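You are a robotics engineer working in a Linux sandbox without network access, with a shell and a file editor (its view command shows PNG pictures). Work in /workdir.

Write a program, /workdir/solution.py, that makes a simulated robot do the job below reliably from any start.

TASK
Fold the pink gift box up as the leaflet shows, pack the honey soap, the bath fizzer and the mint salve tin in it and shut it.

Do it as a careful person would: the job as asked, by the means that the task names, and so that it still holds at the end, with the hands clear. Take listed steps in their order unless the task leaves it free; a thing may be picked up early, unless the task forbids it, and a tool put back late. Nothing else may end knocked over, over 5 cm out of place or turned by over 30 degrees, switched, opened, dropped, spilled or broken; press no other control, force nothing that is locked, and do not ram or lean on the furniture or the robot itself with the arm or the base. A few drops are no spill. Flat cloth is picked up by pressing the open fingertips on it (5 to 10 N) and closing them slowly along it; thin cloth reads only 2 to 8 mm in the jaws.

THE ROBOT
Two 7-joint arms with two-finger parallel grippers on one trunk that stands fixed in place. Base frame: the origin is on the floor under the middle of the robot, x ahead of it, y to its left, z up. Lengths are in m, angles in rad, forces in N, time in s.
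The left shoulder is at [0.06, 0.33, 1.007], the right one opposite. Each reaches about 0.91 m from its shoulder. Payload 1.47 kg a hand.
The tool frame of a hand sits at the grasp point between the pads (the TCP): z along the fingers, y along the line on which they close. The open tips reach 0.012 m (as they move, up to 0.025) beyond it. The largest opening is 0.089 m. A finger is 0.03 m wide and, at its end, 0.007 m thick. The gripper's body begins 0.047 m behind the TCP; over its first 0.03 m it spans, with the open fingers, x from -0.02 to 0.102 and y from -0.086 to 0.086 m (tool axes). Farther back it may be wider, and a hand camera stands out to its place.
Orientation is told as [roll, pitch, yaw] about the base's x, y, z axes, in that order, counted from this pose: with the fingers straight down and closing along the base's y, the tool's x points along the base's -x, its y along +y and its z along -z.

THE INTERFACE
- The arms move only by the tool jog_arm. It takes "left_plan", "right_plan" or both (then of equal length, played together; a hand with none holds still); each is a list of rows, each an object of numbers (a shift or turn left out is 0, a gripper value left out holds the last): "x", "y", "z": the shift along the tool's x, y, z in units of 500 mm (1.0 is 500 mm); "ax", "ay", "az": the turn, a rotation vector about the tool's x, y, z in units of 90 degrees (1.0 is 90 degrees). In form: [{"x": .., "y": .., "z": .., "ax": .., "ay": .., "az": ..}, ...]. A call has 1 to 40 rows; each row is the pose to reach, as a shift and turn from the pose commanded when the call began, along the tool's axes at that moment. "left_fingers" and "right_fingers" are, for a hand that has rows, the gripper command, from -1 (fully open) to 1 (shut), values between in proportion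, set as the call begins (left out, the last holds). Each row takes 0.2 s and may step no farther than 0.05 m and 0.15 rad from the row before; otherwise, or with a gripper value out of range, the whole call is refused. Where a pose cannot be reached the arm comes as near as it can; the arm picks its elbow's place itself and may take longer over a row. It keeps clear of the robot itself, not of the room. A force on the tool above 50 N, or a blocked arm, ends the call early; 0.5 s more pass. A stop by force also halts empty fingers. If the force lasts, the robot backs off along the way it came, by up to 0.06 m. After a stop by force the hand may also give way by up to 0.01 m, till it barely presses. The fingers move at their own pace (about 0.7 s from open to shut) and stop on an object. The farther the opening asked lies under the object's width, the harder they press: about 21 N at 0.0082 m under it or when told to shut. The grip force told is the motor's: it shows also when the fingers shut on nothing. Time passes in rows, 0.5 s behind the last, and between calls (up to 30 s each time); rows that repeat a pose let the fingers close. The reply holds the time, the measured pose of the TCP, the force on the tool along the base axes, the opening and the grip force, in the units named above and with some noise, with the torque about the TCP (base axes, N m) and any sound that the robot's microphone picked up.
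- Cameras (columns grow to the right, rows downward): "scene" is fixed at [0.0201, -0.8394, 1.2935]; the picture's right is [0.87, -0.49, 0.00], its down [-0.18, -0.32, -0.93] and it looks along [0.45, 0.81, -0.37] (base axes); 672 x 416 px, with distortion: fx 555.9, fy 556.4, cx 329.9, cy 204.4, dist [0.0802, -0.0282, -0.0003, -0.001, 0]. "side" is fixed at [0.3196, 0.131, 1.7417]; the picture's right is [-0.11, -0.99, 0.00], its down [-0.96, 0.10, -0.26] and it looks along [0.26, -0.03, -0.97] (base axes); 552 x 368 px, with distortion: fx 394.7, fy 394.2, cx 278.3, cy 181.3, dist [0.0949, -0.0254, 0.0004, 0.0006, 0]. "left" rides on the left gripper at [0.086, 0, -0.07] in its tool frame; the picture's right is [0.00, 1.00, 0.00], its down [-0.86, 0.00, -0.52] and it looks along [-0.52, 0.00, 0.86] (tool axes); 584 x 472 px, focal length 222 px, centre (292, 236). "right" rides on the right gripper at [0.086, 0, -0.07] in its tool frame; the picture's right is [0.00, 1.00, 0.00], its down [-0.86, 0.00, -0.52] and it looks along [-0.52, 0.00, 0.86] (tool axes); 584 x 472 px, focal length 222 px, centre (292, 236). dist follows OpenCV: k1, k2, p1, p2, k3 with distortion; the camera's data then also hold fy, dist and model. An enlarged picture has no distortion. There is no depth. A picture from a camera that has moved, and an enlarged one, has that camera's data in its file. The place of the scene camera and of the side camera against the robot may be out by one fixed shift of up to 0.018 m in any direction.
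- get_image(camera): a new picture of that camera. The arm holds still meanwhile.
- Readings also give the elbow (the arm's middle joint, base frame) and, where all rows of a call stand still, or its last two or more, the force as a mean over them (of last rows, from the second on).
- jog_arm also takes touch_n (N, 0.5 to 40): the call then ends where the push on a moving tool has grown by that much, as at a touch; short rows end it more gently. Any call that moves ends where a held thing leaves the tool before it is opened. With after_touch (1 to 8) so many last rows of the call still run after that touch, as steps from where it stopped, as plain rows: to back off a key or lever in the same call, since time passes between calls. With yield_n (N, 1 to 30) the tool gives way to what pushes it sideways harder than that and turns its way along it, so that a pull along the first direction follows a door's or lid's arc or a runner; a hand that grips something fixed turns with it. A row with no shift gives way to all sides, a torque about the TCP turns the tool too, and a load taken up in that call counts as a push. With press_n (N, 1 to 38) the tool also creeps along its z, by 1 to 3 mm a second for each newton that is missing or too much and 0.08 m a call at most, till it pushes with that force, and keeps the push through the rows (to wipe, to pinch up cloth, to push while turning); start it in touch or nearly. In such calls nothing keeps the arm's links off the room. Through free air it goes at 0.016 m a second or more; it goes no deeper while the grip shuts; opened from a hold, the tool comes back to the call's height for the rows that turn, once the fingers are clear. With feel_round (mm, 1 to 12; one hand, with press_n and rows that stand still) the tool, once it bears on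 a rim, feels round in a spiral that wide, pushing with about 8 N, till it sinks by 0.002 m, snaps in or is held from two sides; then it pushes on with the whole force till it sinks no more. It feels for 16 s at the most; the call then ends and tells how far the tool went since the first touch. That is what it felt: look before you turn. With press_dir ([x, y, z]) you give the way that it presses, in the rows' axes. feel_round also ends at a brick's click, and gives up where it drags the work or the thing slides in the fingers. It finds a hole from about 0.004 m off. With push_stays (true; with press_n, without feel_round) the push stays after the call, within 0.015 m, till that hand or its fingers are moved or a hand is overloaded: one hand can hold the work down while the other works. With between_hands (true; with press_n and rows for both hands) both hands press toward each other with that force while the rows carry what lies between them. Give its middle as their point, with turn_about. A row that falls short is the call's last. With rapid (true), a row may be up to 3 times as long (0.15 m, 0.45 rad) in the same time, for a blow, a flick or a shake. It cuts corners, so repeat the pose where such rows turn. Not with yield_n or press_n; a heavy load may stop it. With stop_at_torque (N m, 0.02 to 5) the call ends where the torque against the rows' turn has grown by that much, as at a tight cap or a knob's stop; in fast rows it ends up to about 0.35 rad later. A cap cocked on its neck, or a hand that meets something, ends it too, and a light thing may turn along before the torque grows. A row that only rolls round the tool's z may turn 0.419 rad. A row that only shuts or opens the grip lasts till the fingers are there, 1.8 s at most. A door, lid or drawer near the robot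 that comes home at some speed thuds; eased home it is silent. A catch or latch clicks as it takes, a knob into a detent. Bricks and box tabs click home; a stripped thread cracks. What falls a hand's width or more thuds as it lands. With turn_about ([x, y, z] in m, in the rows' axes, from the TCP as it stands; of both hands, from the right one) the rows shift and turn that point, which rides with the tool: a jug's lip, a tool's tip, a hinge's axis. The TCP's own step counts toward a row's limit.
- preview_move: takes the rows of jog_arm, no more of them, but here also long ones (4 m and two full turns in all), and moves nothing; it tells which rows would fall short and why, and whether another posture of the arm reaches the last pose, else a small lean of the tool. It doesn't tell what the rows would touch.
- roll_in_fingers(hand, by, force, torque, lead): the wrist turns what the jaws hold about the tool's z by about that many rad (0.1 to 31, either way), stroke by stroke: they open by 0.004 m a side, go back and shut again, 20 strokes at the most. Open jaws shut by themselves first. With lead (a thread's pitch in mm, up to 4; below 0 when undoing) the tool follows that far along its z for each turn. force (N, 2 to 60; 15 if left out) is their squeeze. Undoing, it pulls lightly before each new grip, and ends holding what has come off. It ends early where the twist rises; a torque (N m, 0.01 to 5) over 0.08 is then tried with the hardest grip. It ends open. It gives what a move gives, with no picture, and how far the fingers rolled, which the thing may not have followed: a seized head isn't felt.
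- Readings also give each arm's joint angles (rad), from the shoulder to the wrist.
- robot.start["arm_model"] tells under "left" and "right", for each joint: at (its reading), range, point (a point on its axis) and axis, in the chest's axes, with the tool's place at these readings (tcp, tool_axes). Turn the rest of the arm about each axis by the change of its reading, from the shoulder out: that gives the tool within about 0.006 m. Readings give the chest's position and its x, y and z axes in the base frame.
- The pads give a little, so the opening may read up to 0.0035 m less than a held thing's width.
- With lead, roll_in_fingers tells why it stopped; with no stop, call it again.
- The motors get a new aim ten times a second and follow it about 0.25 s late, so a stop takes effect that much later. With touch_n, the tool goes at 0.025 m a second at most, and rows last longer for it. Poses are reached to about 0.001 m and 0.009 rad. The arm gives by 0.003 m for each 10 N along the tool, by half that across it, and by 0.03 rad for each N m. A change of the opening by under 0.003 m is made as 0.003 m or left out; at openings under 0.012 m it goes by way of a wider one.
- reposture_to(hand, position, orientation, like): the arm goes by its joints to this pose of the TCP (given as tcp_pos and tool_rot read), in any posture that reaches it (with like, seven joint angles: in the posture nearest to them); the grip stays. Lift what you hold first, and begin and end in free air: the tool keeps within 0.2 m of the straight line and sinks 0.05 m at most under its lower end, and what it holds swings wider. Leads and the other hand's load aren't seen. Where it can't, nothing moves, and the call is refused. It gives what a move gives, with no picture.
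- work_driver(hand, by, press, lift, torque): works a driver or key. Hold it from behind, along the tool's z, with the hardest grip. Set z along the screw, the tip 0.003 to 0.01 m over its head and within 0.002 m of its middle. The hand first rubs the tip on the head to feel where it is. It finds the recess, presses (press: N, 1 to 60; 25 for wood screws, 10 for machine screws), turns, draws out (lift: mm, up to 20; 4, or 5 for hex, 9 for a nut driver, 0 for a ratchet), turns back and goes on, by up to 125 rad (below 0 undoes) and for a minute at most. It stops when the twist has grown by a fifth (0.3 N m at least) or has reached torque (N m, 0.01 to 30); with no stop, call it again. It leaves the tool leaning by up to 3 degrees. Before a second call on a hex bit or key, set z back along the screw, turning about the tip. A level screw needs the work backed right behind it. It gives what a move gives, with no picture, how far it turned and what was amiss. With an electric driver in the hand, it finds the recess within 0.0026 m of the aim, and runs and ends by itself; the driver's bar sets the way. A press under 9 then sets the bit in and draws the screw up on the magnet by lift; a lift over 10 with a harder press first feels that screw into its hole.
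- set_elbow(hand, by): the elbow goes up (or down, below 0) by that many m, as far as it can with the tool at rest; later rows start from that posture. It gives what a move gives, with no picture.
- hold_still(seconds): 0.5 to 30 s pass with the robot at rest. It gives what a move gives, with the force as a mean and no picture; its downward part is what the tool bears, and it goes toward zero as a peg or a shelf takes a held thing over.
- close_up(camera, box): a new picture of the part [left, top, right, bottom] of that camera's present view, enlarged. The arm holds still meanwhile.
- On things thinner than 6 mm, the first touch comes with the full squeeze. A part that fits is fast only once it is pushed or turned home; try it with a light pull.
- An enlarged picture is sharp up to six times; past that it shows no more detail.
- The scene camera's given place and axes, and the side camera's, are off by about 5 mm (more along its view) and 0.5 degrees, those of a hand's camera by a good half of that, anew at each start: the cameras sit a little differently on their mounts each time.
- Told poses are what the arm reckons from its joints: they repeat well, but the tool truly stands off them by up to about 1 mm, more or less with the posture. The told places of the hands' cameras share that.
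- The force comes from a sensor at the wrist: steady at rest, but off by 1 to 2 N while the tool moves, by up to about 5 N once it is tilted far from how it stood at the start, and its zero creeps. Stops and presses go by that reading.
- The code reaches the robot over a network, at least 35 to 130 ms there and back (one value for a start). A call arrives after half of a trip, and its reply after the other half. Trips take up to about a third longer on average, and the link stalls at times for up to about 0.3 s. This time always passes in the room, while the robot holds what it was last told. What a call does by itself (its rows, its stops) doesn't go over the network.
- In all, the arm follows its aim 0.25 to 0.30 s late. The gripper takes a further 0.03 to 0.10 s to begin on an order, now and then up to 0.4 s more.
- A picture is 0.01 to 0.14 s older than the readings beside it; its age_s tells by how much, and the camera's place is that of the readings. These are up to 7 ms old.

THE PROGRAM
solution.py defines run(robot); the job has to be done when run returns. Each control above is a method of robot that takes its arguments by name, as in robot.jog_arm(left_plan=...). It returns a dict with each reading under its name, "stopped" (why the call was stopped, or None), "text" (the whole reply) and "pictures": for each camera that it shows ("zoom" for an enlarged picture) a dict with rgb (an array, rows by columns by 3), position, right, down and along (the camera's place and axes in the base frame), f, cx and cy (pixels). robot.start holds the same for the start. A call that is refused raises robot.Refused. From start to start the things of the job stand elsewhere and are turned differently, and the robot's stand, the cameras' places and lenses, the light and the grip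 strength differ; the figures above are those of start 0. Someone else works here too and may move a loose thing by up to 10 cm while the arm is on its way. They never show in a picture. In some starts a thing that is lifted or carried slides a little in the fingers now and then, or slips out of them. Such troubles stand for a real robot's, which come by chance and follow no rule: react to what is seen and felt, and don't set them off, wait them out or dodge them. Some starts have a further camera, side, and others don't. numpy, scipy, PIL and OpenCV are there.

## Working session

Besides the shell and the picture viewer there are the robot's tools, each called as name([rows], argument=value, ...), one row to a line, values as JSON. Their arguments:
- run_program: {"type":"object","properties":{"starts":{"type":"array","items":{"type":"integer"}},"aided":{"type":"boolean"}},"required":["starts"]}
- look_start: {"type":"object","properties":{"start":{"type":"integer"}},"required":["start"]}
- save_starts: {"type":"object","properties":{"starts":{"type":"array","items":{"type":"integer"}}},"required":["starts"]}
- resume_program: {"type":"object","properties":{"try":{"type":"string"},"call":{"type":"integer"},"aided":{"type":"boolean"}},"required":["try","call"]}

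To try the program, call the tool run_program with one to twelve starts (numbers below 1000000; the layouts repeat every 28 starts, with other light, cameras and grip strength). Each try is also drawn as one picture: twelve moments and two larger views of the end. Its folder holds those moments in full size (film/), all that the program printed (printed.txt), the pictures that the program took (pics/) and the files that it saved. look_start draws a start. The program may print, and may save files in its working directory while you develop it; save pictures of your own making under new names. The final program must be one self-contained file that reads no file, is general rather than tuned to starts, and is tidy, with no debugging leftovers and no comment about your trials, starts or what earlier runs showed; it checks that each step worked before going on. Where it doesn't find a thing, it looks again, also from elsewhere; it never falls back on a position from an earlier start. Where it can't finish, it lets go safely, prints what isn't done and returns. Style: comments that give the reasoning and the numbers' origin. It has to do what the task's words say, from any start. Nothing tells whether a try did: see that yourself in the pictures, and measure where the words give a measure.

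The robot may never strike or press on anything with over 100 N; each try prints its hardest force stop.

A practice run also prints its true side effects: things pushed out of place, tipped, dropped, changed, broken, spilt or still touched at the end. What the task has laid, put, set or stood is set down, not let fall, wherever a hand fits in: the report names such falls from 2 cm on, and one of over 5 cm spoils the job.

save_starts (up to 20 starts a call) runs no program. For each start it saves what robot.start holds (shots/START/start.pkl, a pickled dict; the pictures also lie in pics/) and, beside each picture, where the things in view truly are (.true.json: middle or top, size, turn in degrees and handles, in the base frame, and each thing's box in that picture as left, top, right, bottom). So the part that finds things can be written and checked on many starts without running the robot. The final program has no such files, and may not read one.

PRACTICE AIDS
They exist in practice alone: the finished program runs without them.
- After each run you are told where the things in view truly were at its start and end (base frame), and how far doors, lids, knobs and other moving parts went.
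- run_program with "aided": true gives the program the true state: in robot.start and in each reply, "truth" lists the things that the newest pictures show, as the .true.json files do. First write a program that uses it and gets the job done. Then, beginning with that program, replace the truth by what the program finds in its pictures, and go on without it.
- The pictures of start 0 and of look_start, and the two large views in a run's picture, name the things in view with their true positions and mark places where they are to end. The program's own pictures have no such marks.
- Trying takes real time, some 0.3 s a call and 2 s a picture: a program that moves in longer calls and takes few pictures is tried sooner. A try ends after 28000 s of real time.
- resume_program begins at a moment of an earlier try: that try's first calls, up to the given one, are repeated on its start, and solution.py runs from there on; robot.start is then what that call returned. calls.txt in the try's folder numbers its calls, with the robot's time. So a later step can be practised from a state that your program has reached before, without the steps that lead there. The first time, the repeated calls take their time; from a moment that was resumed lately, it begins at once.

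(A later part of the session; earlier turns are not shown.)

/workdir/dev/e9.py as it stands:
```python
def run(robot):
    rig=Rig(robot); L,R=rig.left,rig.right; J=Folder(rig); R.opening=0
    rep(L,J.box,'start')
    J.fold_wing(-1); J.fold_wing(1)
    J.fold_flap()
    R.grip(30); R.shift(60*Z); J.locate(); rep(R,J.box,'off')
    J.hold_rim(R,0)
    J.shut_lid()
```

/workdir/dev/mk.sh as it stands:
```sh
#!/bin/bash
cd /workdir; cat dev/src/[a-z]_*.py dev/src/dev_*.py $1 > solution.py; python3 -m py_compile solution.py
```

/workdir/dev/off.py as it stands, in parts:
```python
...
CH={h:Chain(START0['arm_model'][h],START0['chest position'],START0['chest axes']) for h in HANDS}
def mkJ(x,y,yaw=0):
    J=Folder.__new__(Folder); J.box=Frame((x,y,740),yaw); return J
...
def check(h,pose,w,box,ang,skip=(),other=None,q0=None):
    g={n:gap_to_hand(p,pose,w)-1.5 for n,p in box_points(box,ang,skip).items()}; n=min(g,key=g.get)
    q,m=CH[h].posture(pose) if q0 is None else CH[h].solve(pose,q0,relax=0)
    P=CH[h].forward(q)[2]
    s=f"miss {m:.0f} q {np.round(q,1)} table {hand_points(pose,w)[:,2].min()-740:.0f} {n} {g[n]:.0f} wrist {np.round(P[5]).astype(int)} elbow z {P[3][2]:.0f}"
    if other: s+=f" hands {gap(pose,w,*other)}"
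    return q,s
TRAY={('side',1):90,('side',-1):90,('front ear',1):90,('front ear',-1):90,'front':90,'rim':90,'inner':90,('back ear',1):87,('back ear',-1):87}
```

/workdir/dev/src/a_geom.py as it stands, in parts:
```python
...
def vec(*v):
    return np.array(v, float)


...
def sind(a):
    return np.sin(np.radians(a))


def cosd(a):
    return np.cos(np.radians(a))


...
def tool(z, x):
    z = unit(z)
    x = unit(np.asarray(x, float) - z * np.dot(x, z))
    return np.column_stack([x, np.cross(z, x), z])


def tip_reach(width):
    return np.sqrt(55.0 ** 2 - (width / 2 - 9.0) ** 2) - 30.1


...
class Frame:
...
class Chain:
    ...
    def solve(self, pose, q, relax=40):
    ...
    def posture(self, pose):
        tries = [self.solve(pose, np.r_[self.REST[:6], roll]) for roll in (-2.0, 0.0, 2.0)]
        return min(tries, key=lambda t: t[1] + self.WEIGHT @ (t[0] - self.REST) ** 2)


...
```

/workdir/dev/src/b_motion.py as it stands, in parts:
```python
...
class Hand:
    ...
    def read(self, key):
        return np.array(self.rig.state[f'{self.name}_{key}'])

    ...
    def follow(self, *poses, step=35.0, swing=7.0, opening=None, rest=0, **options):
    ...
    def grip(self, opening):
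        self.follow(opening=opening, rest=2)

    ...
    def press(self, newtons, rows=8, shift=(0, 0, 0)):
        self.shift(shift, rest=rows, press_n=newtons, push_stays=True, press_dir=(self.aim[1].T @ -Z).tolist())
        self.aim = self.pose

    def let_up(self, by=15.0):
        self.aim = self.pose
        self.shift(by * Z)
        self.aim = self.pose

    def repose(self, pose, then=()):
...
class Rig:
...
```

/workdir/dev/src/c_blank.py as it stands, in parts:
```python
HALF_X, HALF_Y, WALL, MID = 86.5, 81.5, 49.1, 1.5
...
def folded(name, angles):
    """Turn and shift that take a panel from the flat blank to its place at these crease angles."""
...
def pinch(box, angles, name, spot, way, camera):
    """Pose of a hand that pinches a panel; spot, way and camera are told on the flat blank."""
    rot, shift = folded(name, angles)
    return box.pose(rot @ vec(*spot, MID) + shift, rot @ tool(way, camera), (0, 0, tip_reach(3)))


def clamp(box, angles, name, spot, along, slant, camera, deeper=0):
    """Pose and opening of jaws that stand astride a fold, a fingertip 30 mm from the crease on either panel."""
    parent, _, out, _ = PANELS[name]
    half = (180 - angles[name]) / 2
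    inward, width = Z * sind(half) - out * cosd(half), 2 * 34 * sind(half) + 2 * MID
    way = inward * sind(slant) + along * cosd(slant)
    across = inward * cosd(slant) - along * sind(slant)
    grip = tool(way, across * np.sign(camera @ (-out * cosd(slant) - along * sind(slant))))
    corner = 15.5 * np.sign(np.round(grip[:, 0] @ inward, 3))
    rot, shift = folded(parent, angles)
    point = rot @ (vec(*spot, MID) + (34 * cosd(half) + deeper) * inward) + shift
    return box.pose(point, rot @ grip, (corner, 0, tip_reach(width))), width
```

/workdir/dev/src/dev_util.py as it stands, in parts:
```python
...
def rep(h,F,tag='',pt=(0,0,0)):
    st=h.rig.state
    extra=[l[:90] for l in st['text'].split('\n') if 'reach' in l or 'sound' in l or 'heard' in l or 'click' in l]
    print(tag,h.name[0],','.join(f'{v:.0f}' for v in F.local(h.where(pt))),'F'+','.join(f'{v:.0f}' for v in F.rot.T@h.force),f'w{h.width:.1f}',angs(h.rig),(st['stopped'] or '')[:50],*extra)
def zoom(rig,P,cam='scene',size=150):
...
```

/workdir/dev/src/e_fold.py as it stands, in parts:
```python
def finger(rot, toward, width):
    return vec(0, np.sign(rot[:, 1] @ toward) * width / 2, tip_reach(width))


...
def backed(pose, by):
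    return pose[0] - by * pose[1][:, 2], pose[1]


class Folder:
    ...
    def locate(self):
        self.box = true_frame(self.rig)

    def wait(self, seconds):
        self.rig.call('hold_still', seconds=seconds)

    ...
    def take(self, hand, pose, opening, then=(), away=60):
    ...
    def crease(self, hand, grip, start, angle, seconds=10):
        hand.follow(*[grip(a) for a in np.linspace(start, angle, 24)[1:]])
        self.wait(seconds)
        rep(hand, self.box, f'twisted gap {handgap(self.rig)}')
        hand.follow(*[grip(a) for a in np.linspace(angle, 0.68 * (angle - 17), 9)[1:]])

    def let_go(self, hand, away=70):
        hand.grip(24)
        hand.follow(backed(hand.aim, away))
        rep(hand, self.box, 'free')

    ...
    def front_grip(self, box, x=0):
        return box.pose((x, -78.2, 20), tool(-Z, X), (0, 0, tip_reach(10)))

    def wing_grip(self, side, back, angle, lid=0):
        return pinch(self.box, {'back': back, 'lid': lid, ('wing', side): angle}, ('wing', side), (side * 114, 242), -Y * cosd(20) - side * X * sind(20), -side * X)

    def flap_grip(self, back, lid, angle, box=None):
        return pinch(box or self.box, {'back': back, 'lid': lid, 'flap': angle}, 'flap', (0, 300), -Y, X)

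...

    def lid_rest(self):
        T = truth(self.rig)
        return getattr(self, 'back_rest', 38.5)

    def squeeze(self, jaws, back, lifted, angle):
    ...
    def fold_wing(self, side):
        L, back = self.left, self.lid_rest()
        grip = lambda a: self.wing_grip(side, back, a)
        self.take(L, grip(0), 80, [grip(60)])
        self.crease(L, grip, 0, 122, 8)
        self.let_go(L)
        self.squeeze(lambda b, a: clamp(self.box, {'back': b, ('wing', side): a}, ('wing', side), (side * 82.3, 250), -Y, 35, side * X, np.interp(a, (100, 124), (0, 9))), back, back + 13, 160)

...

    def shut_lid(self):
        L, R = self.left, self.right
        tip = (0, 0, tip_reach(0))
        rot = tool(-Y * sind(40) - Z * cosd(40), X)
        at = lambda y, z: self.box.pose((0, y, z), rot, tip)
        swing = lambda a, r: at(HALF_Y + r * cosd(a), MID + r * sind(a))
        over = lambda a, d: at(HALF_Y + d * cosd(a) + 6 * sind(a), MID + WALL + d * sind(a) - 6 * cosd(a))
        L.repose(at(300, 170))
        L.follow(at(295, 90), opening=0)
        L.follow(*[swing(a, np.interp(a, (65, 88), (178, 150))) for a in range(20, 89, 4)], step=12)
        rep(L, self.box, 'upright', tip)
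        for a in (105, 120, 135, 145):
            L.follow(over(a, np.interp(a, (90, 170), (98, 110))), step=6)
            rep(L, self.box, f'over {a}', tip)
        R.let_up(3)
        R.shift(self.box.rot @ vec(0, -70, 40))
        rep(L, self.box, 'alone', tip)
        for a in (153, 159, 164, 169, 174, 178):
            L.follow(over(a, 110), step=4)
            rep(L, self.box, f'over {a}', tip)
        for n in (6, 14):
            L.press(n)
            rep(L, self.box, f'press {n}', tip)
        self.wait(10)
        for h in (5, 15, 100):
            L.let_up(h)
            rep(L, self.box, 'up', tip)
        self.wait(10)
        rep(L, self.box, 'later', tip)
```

View /workdir/dev/t.png

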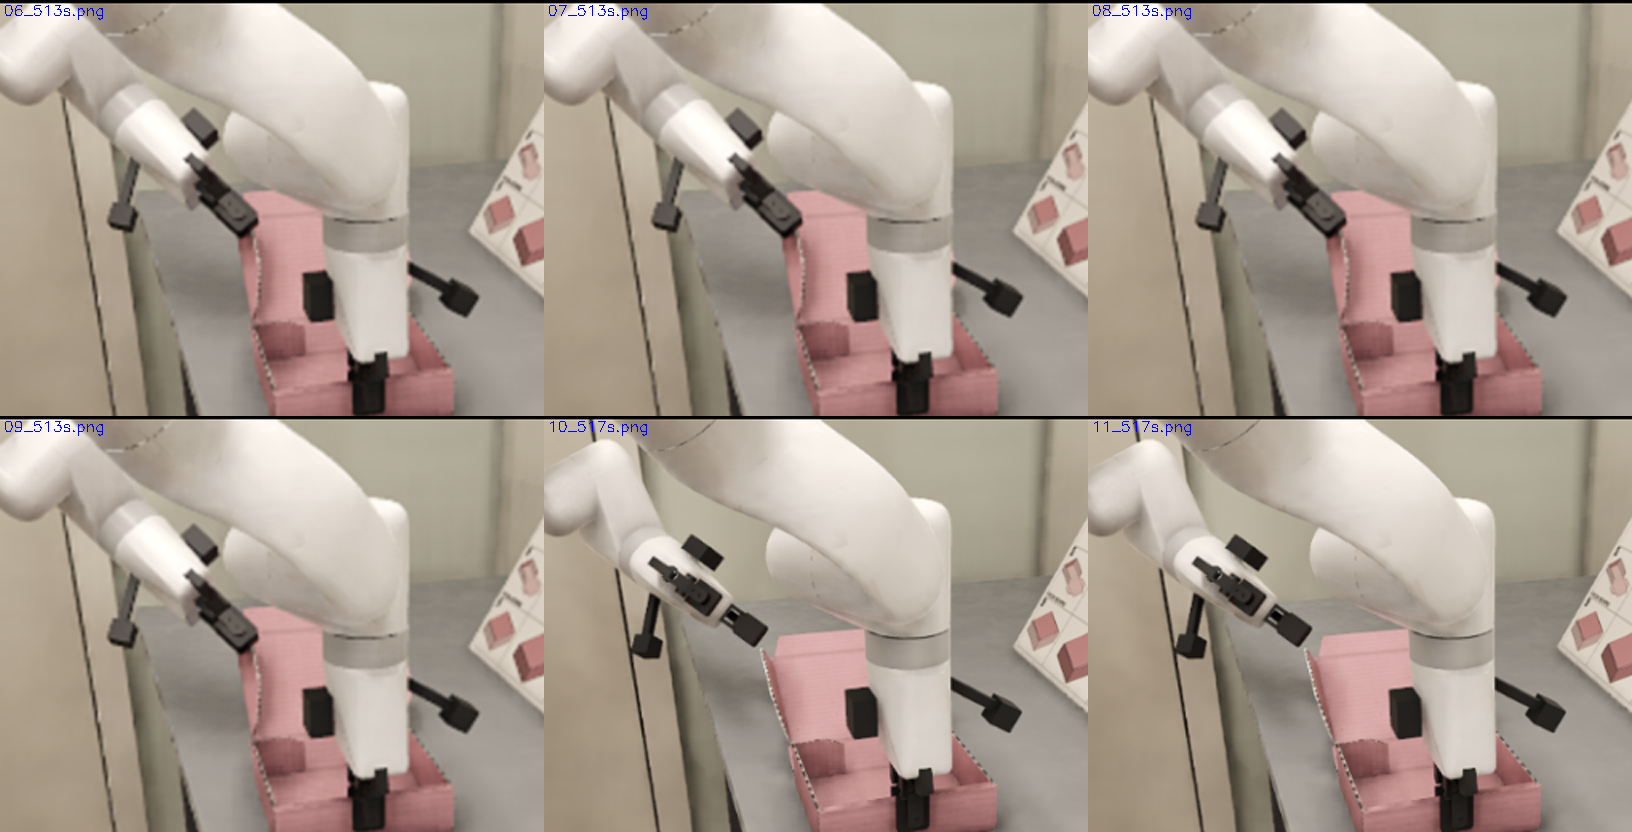

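```bash
cd /workdir
cat > dev/o1.py <<'E'
exec(open('/workdir/dev/off.py').read())
for bx in (450,520,580):
 for side,yaw in ((1,45),(-1,-25)):
  J=mkJ(bx,100,yaw); R=(J.front_grip(J.box),10)
  for cam in (1,-1):
    sl=68; q=None; way=-Y*cosd(sl)-side*X*sind(sl)
    out=[]
    for a,b in ((75,30),(40,34),(0,38),(40,34),(75,30),(110,26),(148,26)):
      ang={**TRAY,'back':b,('wing',side):a}
      p=pinch(J.box,ang,('wing',side),(side*116,228),way,cam*Y)
      if q is None: q=CH['left'].posture(p)[0]
      q,m=CH['left'].solve(p,q,relax=8)
      q,s=check('left',p,3,J.box,ang,skip=(('wing',side),),other=R,q0=q); out.append(s)
    if bx==520 or cam==1:
      for i in (2,4,5,6): print(bx,side,cam,out[i])
E
python3 dev/o1.py
```

```text
450 1 1 miss 0 q [-0.5  0.7 -0.   1.9  0.6  1.8  2.5] table 53 lid 27 wrist [484 552 964] elbow z 1204 hands 229
450 1 1 miss 0 q [ 0.  -0.1 -0.   2.5  0.1  1.1  2.4] table 99 lid 27 wrist [ 375  321 1124] elbow z 1305 hands 158
450 1 1 miss 0 q [ 0.2 -0.5  0.1  2.9 -0.4  0.7  2.8] table 90 lid 22 wrist [ 245  266 1090] elbow z 1289 hands 156
450 1 1 miss 29 q [-0.1 -0.9  1.3  3.1 -0.1  0.4  3. ] table 72 lid -1 wrist [ 132  207 1001] elbow z 1195 hands 181
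450 -1 1 miss 0 q [ 0.8 -1.2 -1.8  2.9  0.7  0.2 -1.5] table 53 lid 27 wrist [211 462 951] elbow z 1097 hands 229
450 -1 1 miss 0 q [-0.1 -0.3  0.1  2.8  0.   0.4  1.1] table 99 lid 27 wrist [ 302  313 1084] elbow z 1303 hands 158
450 -1 1 miss 0 q [ 0.1  0.2 -0.   2.1 -0.2  1.1  1.5] table 90 lid 22 wrist [ 472  277 1114] elbow z 1285 hands 156
450 -1 1 miss 0 q [ 0.2  0.9 -0.   1.2 -0.1  1.9  1.7] table 72 lid -1 wrist [ 648  250 1046] elbow z 1153 hands 181
520 1 1 miss 0 q [-0.5  0.8  0.   1.6  0.7  1.9  2.7] table 53 lid 27 wrist [547 557 961] elbow z 1166 hands 229
520 1 1 miss 0 q [ 0.   0.1 -0.   2.2  0.1  1.1  2.4] table 99 lid 27 wrist [ 445  321 1124] elbow z 1295 hands 158
520 1 1 miss 0 q [ 0.2 -0.2  0.1  2.7 -0.5  0.6  2.9] table 90 lid 22 wrist [ 316  267 1091] elbow z 1304 hands 156
520 1 1 miss 233 q [ 0.2 -0.2  0.4  2.9 -1.5  0.8  3. ] table 72 lid -1 wrist [ 243  214 1036] elbow z 1304 hands 181
520 1 -1 miss 0 q [-0.5  0.8  0.1  1.6  0.7  1.9 -0.5] table 38 lid 27 wrist [546 557 960] elbow z 1166 hands 229
520 1 -1 miss 0 q [ 0.   0.1 -0.   2.2  0.1  1.1 -0.7] table 99 lid 27 wrist [ 445  321 1124] elbow z 1294 hands 121
520 1 -1 miss 0 q [ 0.2 -0.2  0.   2.7 -0.5  0.6 -0.3] table 90 lid 22 wrist [ 316  267 1091] elbow z 1304 hands 110
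520 1 -1 miss 0 q [ 0.5 -0.2  0.1  2.9 -1.5  0.8  0.7] table 72 lid -1 wrist [ 243  213 1036] elbow z 1305 hands 137
520 -1 1 miss 0 q [ 1.1 -1.4 -1.8  2.7  0.5  0.  -1.3] table 53 lid 27 wrist [274 456 943] elbow z 1044 hands 229
520 -1 1 miss 0 q [ 0.3 -0.1 -0.2  2.5 -0.1  0.4  1.1] table 99 lid 27 wrist [ 373  318 1084] elbow z 1302 hands 158
520 -1 1 miss 0 q [ 0.2  0.4 -0.   1.8 -0.1  1.2  1.5] table 90 lid 22 wrist [ 541  274 1113] elbow z 1256 hands 156
520 -1 1 miss 18 q [ 0.1  1.4 -0.2  0.2 -0.   2.4  1.6] table 72 lid -1 wrist [ 699  244 1044] elbow z 994 hands 181
520 -1 -1 miss 9 q [ 0.8 -2.  -2.2  2.6 -1.4  0.5 -3. ] table 38 lid 27 wrist [257 472 846] elbow z 863 hands 229
520 -1 -1 miss 0 q [ 1.  -0.1 -1.   2.5 -0.2  0.4 -1.9] table 99 lid 27 wrist [ 374  325 1084] elbow z 1302 hands 121
520 -1 -1 miss 0 q [ 0.2  0.4 -0.1  1.8 -0.1  1.2 -1.7] table 90 lid 22 wrist [ 541  274 1113] elbow z 1256 hands 110
520 -1 -1 miss 18 q [ 0.1  1.4 -0.2  0.2 -0.   2.4 -1.5] table 72 lid -1 wrist [ 699  244 1044] elbow z 994 hands 137
580 1 1 miss 0 q [-0.4  1.   0.1  1.3  0.7  2.   2.8] table 53 lid 27 wrist [600 562 956] elbow z 1118 hands 229
580 1 1 miss 0 q [ 0.   0.3 -0.   2.   0.1  1.2  2.4] table 99 lid 27 wrist [ 505  321 1124] elbow z 1276 hands 158
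580 1 1 miss 0 q [ 0.2 -0.   0.   2.5 -0.5  0.6  2.8] table 90 lid 22 wrist [ 375  265 1090] elbow z 1302 hands 156
580 1 1 miss 231 q [ 0.4 -0.   0.1  2.7 -1.6  0.8  3. ] table 72 lid -1 wrist [ 303  214 1036] elbow z 1302 hands 181
580 -1 1 miss 0 q [-0.4  0.4 -0.   2.5  1.9  1.2 -1.9] table 53 lid 27 wrist [360 477 964] elbow z 1264 hands 229
580 -1 1 miss 0 q [ 0.2  0.1 -0.2  2.3 -0.   0.4  1.1] table 99 lid 27 wrist [ 432  314 1084] elbow z 1291 hands 158
580 -1 1 miss 0 q [ 0.1  0.6 -0.1  1.5 -0.1  1.3  1.4] table 90 lid 22 wrist [ 601  272 1113] elbow z 1219 hands 156
580 -1 1 miss 71 q [ 0.2  1.2 -0.2  0.7 -0.   2.1  1.6] table 72 lid -1 wrist [ 696  249 1043] elbow z 1071 hands 181
```

```bash
cd /workdir && cat > dev/o1.py <<'E'
exec(open('/workdir/dev/off.py').read())
for bx in (450,520,560):
 for side in (1,-1):
    J=mkJ(bx,100,0); R=(J.front_grip(J.box),10); q=None
    for a,b,sl,y in ((60,38,12,245),(0,38,12,245),(60,38,12,245),(108,38,12,245),(60,38,12,245),(60,30,40,240),(60,26,70,235),(105,26,70,235),(148,26,70,235)):
      way=-Y*cosd(sl)-side*X*sind(sl)
      ang={**TRAY,'back':b,('wing',side):a}
      p=pinch(J.box,ang,('wing',side),(side*115,y),way,X)
      if q is None: q=CH['left'].posture(p)[0]; continue
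      q,m=CH['left'].solve(p,q,relax=8)
      q,s=check('left',p,3,J.box,ang,skip=(('wing',side),),other=R,q0=q)
      if a!=60 or sl==70: print(bx,side,a,sl,s.replace(' elbow z',''))
E
python3 dev/o1.py
```

```text
450 1 0 12 miss 0 q [-0.4  0.6  0.1  1.6  0.7  1.5 -0.7] table 93 lid 16 wrist [ 564  499 1051] 1210 hands 245
450 1 108 12 miss 0 q [-0.2  0.2  0.   2.2  0.8  1.1 -2.6] table 115 flap 5 wrist [ 448  427 1102] 1287 hands 191
450 1 60 70 miss 0 q [ 0.1  0.6 -0.   1.5 -0.   1.5 -1.3] table 88 lid 26 wrist [ 609  298 1109] 1213 hands 161
450 1 105 70 miss 0 q [ 0.1 -0.  -0.   2.5 -0.3  0.5 -1.4] table 94 lid 23 wrist [ 387  304 1083] 1300 hands 111
450 1 148 70 miss 0 q [-0.1  0.3  0.1  2.9 -0.1 -1.  -1.9] table 75 lid -1 wrist [243 337 926] 1273 hands 140
450 -1 0 12 miss 0 q [-0.5 -0.2 -0.2  2.8  0.9  1.2 -1.2] table 93 lid 16 wrist [ 249  472 1056] 1304 hands 245
450 -1 108 12 miss 0 q [-0.3 -0.2 -0.1  2.5  0.7  1.2  1.1] table 115 flap 5 wrist [ 340  430 1109] 1305 hands 208
450 -1 60 70 miss 99 q [ 0.1 -1.   0.2  3.1  0.   0.4  1.5] table 88 lid 26 wrist [ 173  298 1088] 1216 hands 195
450 -1 105 70 miss 0 q [ 0.1 -0.1  0.   2.5 -0.1  1.   1.8] table 94 lid 23 wrist [ 370  292 1118] 1305 hands 157
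450 -1 148 70 miss 0 q [ 0.   0.6 -0.   1.8  0.1  1.7  1.9] table 75 lid -1 wrist [ 566  336 1047] 1225 hands 184
520 1 0 12 miss 0 q [-0.4  0.9  0.1  1.2  0.7  1.6 -0.6] table 93 lid 16 wrist [ 628  505 1045] 1152 hands 245
520 1 108 12 miss 0 q [-0.3  0.4  0.1  1.9  0.8  1.1 -2.5] table 115 flap 5 wrist [ 514  430 1099] 1262 hands 191
520 1 60 70 miss 0 q [ 0.1  1.  -0.   0.9 -0.   1.8 -1.3] table 88 lid 26 wrist [ 679  297 1109] 1133 hands 161
520 1 105 70 miss 0 q [ 0.1  0.2 -0.   2.2 -0.2  0.5 -1.4] table 94 lid 23 wrist [ 456  300 1083] 1284 hands 111
520 1 148 70 miss 0 q [ 0.   0.4 -0.1  2.7 -0.2 -0.9 -1.8] table 75 lid -1 wrist [314 345 926] 1262 hands 140
520 -1 0 12 miss 0 q [-0.4 -0.  -0.1  2.6  1.   1.2 -1.1] table 93 lid 16 wrist [ 316  472 1055] 1302 hands 245
520 -1 108 12 miss 0 q [-0.2  0.1 -0.   2.3  0.7  1.2  1.2] table 115 flap 5 wrist [ 408  431 1108] 1297 hands 208
520 -1 60 70 miss 0 q [-0.1 -0.4  0.3  3.   0.   0.   1.5] table 88 lid 26 wrist [ 227  305 1038] 1295 hands 195
520 -1 105 70 miss 0 q [ 0.1  0.1  0.   2.2 -0.1  1.1  1.8] table 94 lid 23 wrist [ 439  291 1118] 1295 hands 157
520 -1 148 70 miss 0 q [ 0.   0.8 -0.   1.4  0.1  1.9  2. ] table 75 lid -1 wrist [ 636  337 1047] 1172 hands 184
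560 1 0 12 miss 0 q [-0.3  1.1  0.1  0.9  0.7  1.7 -0.4] table 93 lid 16 wrist [ 664  511 1040] 1096 hands 245
560 1 108 12 miss 0 q [-0.3  0.5  0.1  1.7  0.8  1.1 -2.5] table 115 flap 5 wrist [ 551  433 1096] 1242 hands 191
560 1 60 70 miss 19 q [ 0.1  1.4 -0.   0.1  0.   2.1 -1.3] table 88 lid 26 wrist [ 694  297 1106] 1007 hands 161
560 1 105 70 miss 633 q [ 0.1  2.  -0.1 -0.  -0.1  2.8 -1.7] table 94 lid 23 wrist [642 295 756] 831 hands 111
560 1 148 70 miss 832 q [ 0.1  2.   0.1 -0.   0.   2.9 -2. ] table 75 lid -1 wrist [641 289 756] 831 hands 140
560 -1 0 12 miss 0 q [-0.4  0.1 -0.1  2.5  1.   1.1 -1.1] table 93 lid 16 wrist [ 354  472 1054] 1296 hands 245
560 -1 108 12 miss 0 q [-0.2  0.2 -0.   2.2  0.7  1.2  1.2] table 115 flap 5 wrist [ 447  433 1107] 1288 hands 208
560 -1 60 70 miss 0 q [-0.3 -0.3  0.4  2.9 -0.1  0.   1.6] table 88 lid 26 wrist [ 268  310 1039] 1303 hands 195
560 -1 105 70 miss 0 q [ 0.1  0.2  0.   2.1 -0.1  1.1  1.8] table 94 lid 23 wrist [ 479  291 1118] 1283 hands 157
560 -1 148 70 miss 0 q [-0.   1.  -0.   1.   0.1  2.1  2. ] table 75 lid -1 wrist [ 676  338 1047] 1125 hands 184
```

```bash
cd /workdir && python3 - <<'E'
s=open('dev/src/c_blank.py').read()
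i=s.index("def clamp(")
s=s[:i].rstrip()+'\n'
open('dev/src/c_blank.py','w').write(s)
s=open('dev/src/e_fold.py').read()
i=s.index("    def wing_grip("); j=s.index("    def flap_grip(")
s=s[:i]+'''    def wing_grip(self, side, back, angle, slant):
        way = -Y * cosd(slant) - side * X * sind(slant)
        return pinch(self.box, {'back': back, ('wing', side): angle}, ('wing', side), (side * 114.5, 240), way, -side * X)

'''+s[j:]
i=s.index("    def lid_rest("); j=s.index("    def shut_lid(")
s=s[:i]+'''    def fold_wing(self, side, back=38):
        L = self.left
        first = lambda a: self.wing_grip(side, back, a, 18)
        self.take(L, first(0), 80, [first(60)])
        self.crease(L, first, 0, 120, 6)
        L.follow(*[self.wing_grip(side, b, 69, 18) for b in (32, 26)], step=15)
        L.grip(24)
        second = lambda a: self.wing_grip(side, back, a, 68)
        L.follow(*[self.wing_grip(side, back, 69, s) for s in (18, 35, 52, 68)])
        L.follow(opening=0, rest=3)
        rep(L, self.box, 'again')
        L.follow(*[self.wing_grip(side, b, 69, 68) for b in (32, 26)], step=15)
        self.crease(L, lambda a: self.wing_grip(side, 26, a, 68), 69, 150)
        L.follow(*[self.wing_grip(side, b, 90, 68) for b in (32, back)], step=15)
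        self.let_go(L)

    def flap_jaws(self, back, angle):
        half = (180 - angle) / 2
        inward, width = Z * sind(half) - Y * cosd(half), 64 * sind(half) + 2 * MID
        rot, shift = folded('lid', {'back': back})
        point = rot @ (vec(0, 284, MID) + 32 * cosd(half) * inward) + shift
        return self.box.pose(point, rot @ tool(inward, X), (0, 0, tip_reach(width))), width

    def fold_flap(self, back=38):
        L = self.left
        self.take(L, self.flap_grip(back, 0, 0), 80)
        L.follow(*[self.flap_grip(b, 0, 0) for b in (32, 26, 20)], step=15)
        self.crease(L, lambda a: self.flap_grip(20, 0, a), 0, 122, 6)
        L.follow(*[self.flap_grip(b, 0, 70) for b in (26, 32, 36)], step=15)
        self.let_go(L)
        pose = self.flap_jaws(back + 2, 100)[0]
        L.follow(backed(self.flap_grip(back, 0, 20), 90), backed(pose, 75))
        L.grip(89)
        L.follow(pose, self.flap_jaws(back + 14, 75)[0], step=15)
        rep(L, self.box, 'astride')
        for a in (75, 92, 108, 124, 138, 152, 165):
            pose, width = self.flap_jaws(back + 14, a)
            L.follow(pose, opening=width, step=4, swing=3)
            if a in (108, 138, 165): rep(L, self.box, f'squeeze {a} g{L.read("grasp_force"):.0f}')
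        self.wait(10)
        for a in (140, 115):
            pose, width = self.flap_jaws(back + 14, a)
            L.follow(pose, opening=width + 8)
        L.follow(self.flap_jaws(back + 2, 110)[0], opening=89)
        L.follow(backed(L.aim, 75))
        rep(L, self.box, 'free')

'''+s[j:]
s=s.replace("""        L.follow(*[self.wing_grip(side, b, 69, 18) for b in (32, 26)], step=15)
""","").replace("""        second = lambda a: self.wing_grip(side, back, a, 68)
""","")
open('dev/src/e_fold.py','w').write(s)
E
dev/mk.sh dev/e9.py
```

```text
(no output)
```

resume_program(try="036_start8", call=201, aided=true)

```text
start 8: the program ran to its end; ended at 689 s after 87 calls; force stops 0; side effects: gift box lid is still touched; picture: runs/040_start8/film.png
truly, at the start (base frame, m): pink gift box middle [0.537, 0.123, 0.741], turned 12.0 degrees; honey soap middle [0.546, -0.166, 0.75], turned -160.0 degrees; pink gift box inside top [0.537, 0.124, 0.743], turned 12.0 degrees; bath fizzer middle [0.775, -0.144, 0.75], turned -23.0 degrees; mint salve tin middle [0.762, -0.037, 0.749], turned -95.0 degrees; pink gift box left side middle [0.428, 0.1, 0.741], turned to 0.0 degrees (shut 90.0, open 0.0); pink gift box left back ear middle [0.407, 0.203, 0.741], turned to 0.0 degrees (shut 90.0, open 0.0); pink gift box left front ear middle [0.45, -0.005, 0.741], turned to -0.0 degrees (shut 90.0, open 0.0); pink gift box back wall middle [0.515, 0.227, 0.741], turned to -0.0 degrees (shut 90.0, open 0.0); pink gift box left lid wing middle [0.395, 0.308, 0.741], turned to 0.0 degrees (shut 90.0, open 0.0); pink gift box inner wall middle [0.57, -0.036, 0.741], turned to 0.0 degrees (shut 90.0, open 0.0); pink gift box wall top middle [0.564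, -0.009, 0.741], turned to -0.0 degrees (shut 90.0, open 0.0); pink gift box front wall middle [0.559, 0.019, 0.741], turned to -0.0 degrees (shut 90.0, open 0.0); pink gift box lid middle [0.495, 0.325, 0.741], turned to 0.0 degrees (shut 90.0, open 0.0); pink gift box right side middle [0.646, 0.145, 0.741], turned to 0.0 degrees (shut 90.0, open 0.0); pink gift box right back ear middle [0.624, 0.249, 0.741], turned to 0.0 degrees (shut 90.0, open 0.0)
truly, at the end (base frame, m): pink gift box middle [0.521, 0.092, 0.742], turned 0.0 degrees; honey soap middle [0.546, -0.166, 0.75], turned -160.0 degrees; pink gift box inside top [0.521, 0.094, 0.743], turned 0.0 degrees; bath fizzer middle [0.775, -0.144, 0.75], turned -23.0 degrees; mint salve tin middle [0.762, -0.037, 0.749], turned -95.0 degrees; pink gift box lid flap middle [0.521, 0.071, 0.886], turned to 99.8 degrees (shut 90.0, open 0.0); pink gift box wall top middle [0.52, 0.013, 0.791], turned to 86.8 degrees (shut 90.0, open 0.0); pink gift box lid middle [0.521, 0.135, 0.845], turned to 57.8 degrees (shut 90.0, open 0.0); pink gift box front wall middle [0.52, 0.01, 0.766], turned to 89.4 degrees (shut 90.0, open 0.0); pink gift box inner wall middle [0.52, 0.017, 0.767], turned to 92.3 degrees (shut 90.0, open 0.0); pink gift box right front ear middle [0.578, 0.013, 0.766], turned to 89.6 degrees (shut 90.0, open 0.0); pink gift box left lid wing middle [0.438, 0.119, 0.835], turned to 88.5 degrees (shut 90.0, open 0.0); pink gift box right lid wing middle [0.604, 0.119, 0.835], turned to 87.5 degrees (shut 90.0, open 0.0); pink gift box back wall middle [0.521, 0.18, 0.765], turned to 74.5 degrees (shut 90.0, open 0.0); pink gift box left side middle [0.434, 0.092, 0.766], turned to 89.5 degrees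 (shut 90.0, open 0.0); pink gift box right side middle [0.607, 0.092, 0.766], turned to 89.7 degrees (shut 90.0, open 0.0)
truly, parts that move: pink gift box left side turns from 90 (shut) to 0 (open) degrees: 0 at the start, 0 to 89.5 on the way, 89.5 at the end; pink gift box left back ear turns from 90 (shut) to 0 (open) degrees: 0 at the start, 0 to 90 on the way, 89.8 at the end; pink gift box left front ear turns from 90 (shut) to 0 (open) degrees: -0 at the start, -0 to -0 on the way, -0 at the end; pink gift box back wall turns from 90 (shut) to 0 (open) degrees: -0 at the start, -0 to 90.5 on the way, 74.5 at the end; pink gift box left lid wing turns from 90 (shut) to 0 (open) degrees: 0 at the start, -0.2 to 148.7 on the way, 88.5 at the end; pink gift box inner wall turns from 90 (shut) to 0 (open) degrees: 0 at the start, 0 to 93.3 on the way, 92.3 at the end; pink gift box wall top turns from 90 (shut) to 0 (open) degrees: -0 at the start, -0 to 87.4 on the way, 86.8 at the end; pink gift box front wall turns from 90 (shut) to 0 (open) degrees: -0 at the start, -0 to 89.9 on the way, 89.4 at the end
start l -0,208,328 F1,-0,1 w23.9 RS=90 LS=89 RFE=90 RBE=87 LBE=87 FW=90 WT=87 IW=93 BW=37 box=[520, 100, 742],0,0 
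pinch l -122,225,113 F0,-0,1 w2.9  box=[519, 100, 742],0,0 
twisted gap 204 l -62,204,141 F1,-2,0 w3.1 LID=1 LW=119 box=[519, 101, 742],0,0 
again l -102,183,145 F0,1,-0 w3.1 LID=-0 LW=69 box=[520, 100, 742],0,0 
twisted gap 192 l -35,220,99 F1,-1,1 w3.1 BW=26 LW=149 box=[519, 101, 742],1,0 
free l -82,161,216 F0,0,-0 w23.9 LW=89 box=[519, 100, 742],0,0 
pinch l 120,224,113 F1,-0,2 w2.9  box=[520, 100, 742],0,0 
twisted gap 203 l 61,203,140 F2,1,1 w3.1 RW=120 box=[519, 100, 742],0,0 
again l 101,181,145 F1,0,0 w3.1 RW=70 
twisted gap 193 l 34,219,99 F-0,0,0 w3.1 BW=24 RW=147 box=[521, 100, 742],-1,0 
free l 81,160,215 F0,0,-1 w23.9 RW=88 box=[519, 100, 742],0,0 
pinch l 0,273,151 F1,0,2 w3.1  
twisted gap 37 l 0,240,96 F-0,-2,-2 w2.9 BW=20 FL=121 box=[520, 101, 742],0,0 
free l -1,215,226 F1,0,-1 w23.9 FL=70 box=[519, 100, 742],0,0 
astride l -0,209,160 F0,1,2 w88.9  
ALARM stopped in row 1 (left hand): the held thing left the tool; the commanded pose is now the measured one
squeeze 108 g1 l -0,204,160 F1,2,4 w40.8 LID=4 FL=106 
squeeze 138 g2 l 0,201,160 F2,2,4 w24.7 FL=137 
squeeze 165 g3 l -0,201,157 F1,2,3 w9.6 FL=167 
free l -0,308,138 F0,0,2 w88.4 LID=-0 FL=100 
off r 0,-78,105 F-0,-0,-1 w29.6 IW=92 box=[519, 100, 741],0,0 
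rim r -0,-78,25 F-1,-1,-0 w0.0  box=[520, 111, 741],0,0 
upright l -0,87,151 F0,1,2 w0.0 BW=85 LID=8 box=[520, 110, 742],0,0 
over 105 l 0,61,149 F1,0,2 w0.0 BW=90 LID=12 
over 120 l 0,35,142 F1,1,2 w0.0 LID=26 box=[520, 111, 744],0,2 
over 135 l 0,12,129 F1,1,2 w0.0 LID=42 box=[520, 111, 745],0,3 
over 145 l -0,-2,116 F1,1,2 w0.0 RBE=90 LBE=90 LID=52 box=[520, 111, 746],0,3 
alone l -0,-2,116 F1,0,2 w0.0 LID=49 box=[520, 102, 741],0,0 
over 153 l -0,-14,106 F1,0,2 w0.0 LID=56 box=[519, 96, 741],0,0 
over 159 l 0,-20,96 F1,-0,2 w0.0 LID=62 box=[520, 94, 741],0,0 
over 164 l -0,-23,87 F1,-0,2 w0.0 LID=68 
over 169 l -0,-25,77 F1,0,2 w0.0 LID=75 box=[520, 93, 741],0,0 
over 174 l 0,-28,69 F1,-0,2 w0.0 LID=80 box=[521, 93, 741],0,0 
over 178 l -0,-29,61 F1,-0,2 w0.0 LID=86 box=[521, 92, 741],0,0 
press 6 l -0,-29,52 F1,-1,2 w0.0 LID=92 
press 14 l 0,-29,50 F-3,1,13 w0.0  
up l 0,-29,50 F2,-1,4 w0.0 LID=92 
up l -0,-28,64 F2,-0,2 w0.0 BW=88 LID=86 
up l -0,-28,164 F1,0,1 w0.0 BW=74 LID=58 
later l -0,-29,164 F1,0,1 w0.0  box=[521, 92, 742],0,0
```

```bash
cd /workdir
grep -n hold_still runs/040_start8/calls.txt | tail -8
python3 - <<'E'
s=open('dev/src/e_fold.py').read()
i=s.index("    def flap_jaws("); j=s.index("    def fold_flap(")
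s=s[:i]+s[j:]
i=s.index("        pose = self.flap_jaws(back + 2, 100)[0]")
s=s[:i]+'''
    def lid_hand(self, spot, lean):
        rot = tool(-Y * sind(lean) - Z * cosd(lean), X)
        return self.box.pose((0, *spot), rot, finger(rot, -Y, 89))

    def on_lid(self, ajar, reach=84):
        lean = min(40, ajar + 14)
        clear = MID + 6.3 * max(0, sind(ajar - lean))
        return self.lid_hand((HALF_Y - reach * cosd(ajar) + clear * sind(ajar), MID + WALL + reach * sind(ajar) + clear * cosd(ajar)), lean)

    def tucker(self, y, z):
        rot = tool(Y * sind(55) - Z * cosd(55), X)
        return self.box.pose((0, y, z), rot, (0, 6.3 * np.sign(rot[2, 1]), tip_reach(0)))

    def shut_lid(self):
        L, R = self.left, self.right
        R.repose(self.tucker(-130, 110))
        R.follow(self.tucker(-100, 45), self.tucker(-84, 40), opening=0, step=12)
        swing = lambda a, r: self.lid_hand((HALF_Y + r * cosd(a) + 5, MID + r * sind(a)), 40)
        L.repose(self.lid_hand((310, 170), 40))
        L.follow(self.lid_hand((300, 90), 40), opening=89)
        L.follow(*[swing(a, np.interp(a, (65, 88), (178, 145))) for a in range(24, 89, 4)], step=12)
        rep(L, self.box, 'upright')
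        for a in (70, 50, 35, 22):
            L.follow(*[self.on_lid(b, np.interp(b, (45, 85), (84, 95))) for b in (a + 10, a + 5, a)], step=6)
            rep(L, self.box, f'ajar {a}')
        R.follow(self.tucker(-105, 45), self.tucker(-108, 88), self.tucker(-88, 89), step=10)
        self.box = Frame(self.box.point((0, 5, 0)), self.box.yaw)
        for y, z in ((-80, 86), (-72, 83), (-63, 80)):
            R.follow(self.tucker(y, z), step=3)
            rep(R, self.box, f'push {y}')
        for a, y, z in ((19, -63, 72), (16, -64, 66), (13, -67, 65), (10, -70, 65)):
            L.follow(self.on_lid(a, 89), step=3)
            R.follow(self.tucker(y, z), step=3)
            rep(R, self.box, f'down {a} L{L.force}')
        zoom(self.rig, self.box.point((0, 0, 50)), size=130)
        R.follow(self.tucker(-100, 70), self.tucker(-140, 110), step=10)
        for a in (6, 2):
            L.follow(self.on_lid(a, 87), step=2)
            rep(L, self.box, f'home {a}')
        L.press(14)
        rep(L, self.box, f'press')
        self.wait(10)
        for h in (6, 15, 100):
            L.let_up(h)
            rep(L, self.box, 'up')
        for t in range(3):
            self.wait(20)
            rep(L, self.box, 'later')
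        zoom(self.rig, self.box.point((0, 0, 50)), size=130)
'''
open('dev/src/e_fold.py','w').write(s)
E
cat > dev/e9.py <<'E'
def run(robot):
    rig=Rig(robot); L,R=rig.left,rig.right; J=Folder(rig); R.opening=0
    R.grip(30); R.shift(70*Z); J.locate(); rep(R,J.box,'off')
    J.shut_lid()
E
dev/mk.sh dev/e9.py
cat > dev/o1.py <<'E'
exec(open('/workdir/dev/off.py').read())
J=mkJ(520,100,0); q=None
W={('wing',1):88,('wing',-1):88}
for a,fl,t in ((70,70,(-84,40)),(35,70,(-84,40)),(22,70,(-84,40)),(22,70,(-105,45)),(22,70,(-108,88)),(22,104,(-65,80)),(10,100,(-70,65))):
    ang={**TRAY,**W,'back':90,'lid':90-a,'flap':fl}
    print(a,t,'L',check('left',J.on_lid(a),89,J.box,ang,skip=('lid',),other=(J.tucker(*t),0))[1])
    print('      R',check('right',J.tucker(*t),0,J.box,ang,skip=('front',) if t[0]==-84 else ())[1])
print(check('left',J.lid_hand((300,90),40),89,J.box,{**TRAY,**W,'back':37,'flap':70})[1])
E
python3 dev/o1.py
```

```text
207:207 479.8 s hold_still
214:214 504.7 s hold_still
224:224 531.7 s hold_still
231:231 556.9 s hold_still
242:242 587.5 s hold_still
258:258 622.5 s hold_still
284:284 675.3 s hold_still
288:288 688.7 s hold_still
70 (-84, 40) L miss 0 q [-0.   0.2  0.   2.2  0.9  0.9 -0.6] table 70 flap 31 wrist [ 459  323 1070] elbow z 1281 hands 159
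      R miss 0 q [ 0.2  0.5  0.1  2.1  1.5  0.8 -0.9] table 25 rim 5 wrist [ 472 -176  978] elbow z 1231
35 (-84, 40) L miss 0 q [ 0.1  0.3  0.1  2.2  1.   0.8 -0.7] table 39 back 0 wrist [ 460  278 1039] elbow z 1271 hands 110
      R miss 0 q [ 0.2  0.5  0.1  2.1  1.5  0.8 -0.9] table 25 rim 5 wrist [ 472 -176  978] elbow z 1231
22 (-84, 40) L miss 0 q [ 0.1  0.3  0.1  2.2  1.   0.7 -0.6] table 27 back -2 wrist [ 457  258 1032] elbow z 1268 hands 94
      R miss 0 q [ 0.2  0.5  0.1  2.1  1.5  0.8 -0.9] table 25 rim 5 wrist [ 472 -176  978] elbow z 1231
22 (-105, 45) L miss 0 q [ 0.1  0.3  0.1  2.2  1.   0.7 -0.6] table 27 back -2 wrist [ 457  258 1032] elbow z 1268 hands 112
      R miss 0 q [ 0.2  0.5  0.1  2.1  1.4  0.9 -0.9] table 30 front 22 wrist [ 472 -197  983] elbow z 1236
22 (-108, 88) L miss 0 q [ 0.1  0.3  0.1  2.2  1.   0.7 -0.6] table 27 back -2 wrist [ 457  258 1032] elbow z 1268 hands 107
      R miss 0 q [ 0.2  0.4  0.1  2.1  1.4  0.9 -0.8] table 73 flap 21 wrist [ 466 -203 1022] elbow z 1256
22 (-65, 80) L miss 0 q [ 0.1  0.3  0.1  2.2  1.   0.7 -0.6] table 27 back -2 wrist [ 457  258 1032] elbow z 1268 hands 64
      R miss 0 q [ 0.3  0.5  0.1  2.1  1.4  0.8 -0.8] table 65 flap -0 wrist [ 466 -160 1014] elbow z 1246
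10 (-70, 65) L miss 0 q [ 0.2  0.3  0.1  2.2  0.7  0.6 -0.3] table 28 back -2 wrist [ 448  224 1034] elbow z 1269 hands 63
      R miss 0 q [ 0.3  0.5  0.1  2.1  1.4  0.8 -0.8] table 50 flap -0 wrist [ 468 -164 1001] elbow z 1241
miss 0 q [-0.5  0.5  0.   1.9  0.6  1.2 -0.9] table 29 lid 54 wrist [ 472  555 1037] elbow z 1241
```

```bash
cd /workdir && python3 - <<'E'
s=open('dev/src/e_fold.py').read()
s=s.replace("""    def on_lid(self, ajar, reach=84):
        lean = min(40, ajar + 14)
""","""    def on_lid(self, ajar, gap=0):
        lean = min(40, ajar + 7)
        reach = (89 * cosd(lean) - MID - gap) / cosd(ajar) if ajar <= 33 else np.interp(ajar, (33, 80), (73, 95))
""")
s=s.replace("self.on_lid(b, np.interp(b, (45, 85), (84, 95)))","self.on_lid(b, 5)").replace("self.on_lid(a, 89)","self.on_lid(a)").replace("self.on_lid(a, 87)","self.on_lid(a, 1)")
open('dev/src/e_fold.py','w').write(s)
E
sed -i 's/J.on_lid(a),/J.on_lid(a,5 if a>10 else 0),/' dev/o1.py; python3 dev/o1.py | grep ' L ' | cut -c1-110; dev/mk.sh dev/e9.py; sed -n 242,248p runs/040_start8/calls.txt | tr '\n' ';'
```

```text
70 (-84, 40) L miss 0 q [-0.   0.2  0.   2.2  0.9  0.9 -0.6] table 76 flap 31 wrist [ 458  322 1075] elbow z 1
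35 (-84, 40) L miss 0 q [ 0.1  0.3  0.1  2.2  1.   0.8 -0.7] table 33 back 7 wrist [ 461  286 1034] elbow z 12
22 (-84, 40) L miss 0 q [ 0.1  0.3  0.1  2.2  0.8  0.7 -0.4] table 35 back 6 wrist [ 451  247 1041] elbow z 12
22 (-105, 45) L miss 0 q [ 0.1  0.3  0.1  2.2  0.8  0.7 -0.4] table 35 back 6 wrist [ 451  247 1041] elbow z 1
22 (-108, 88) L miss 0 q [ 0.1  0.3  0.1  2.2  0.8  0.7 -0.4] table 35 back 6 wrist [ 451  247 1041] elbow z 1
22 (-65, 80) L miss 0 q [ 0.1  0.3  0.1  2.2  0.8  0.7 -0.4] table 35 back 6 wrist [ 451  247 1041] elbow z 12
10 (-70, 65) L miss 0 q [ 0.2  0.3  0.1  2.2  0.5  0.6 -0.1] table 39 back 0 wrist [ 444  210 1043] elbow z 12
242 587.5 s hold_still;243 589.7 s jog_arm;244 591.7 s jog_arm;245 592.9 s jog_arm;246 594.1 s jog_arm;247 597.9 s jog_arm;248 599.5 s jog_arm;
```

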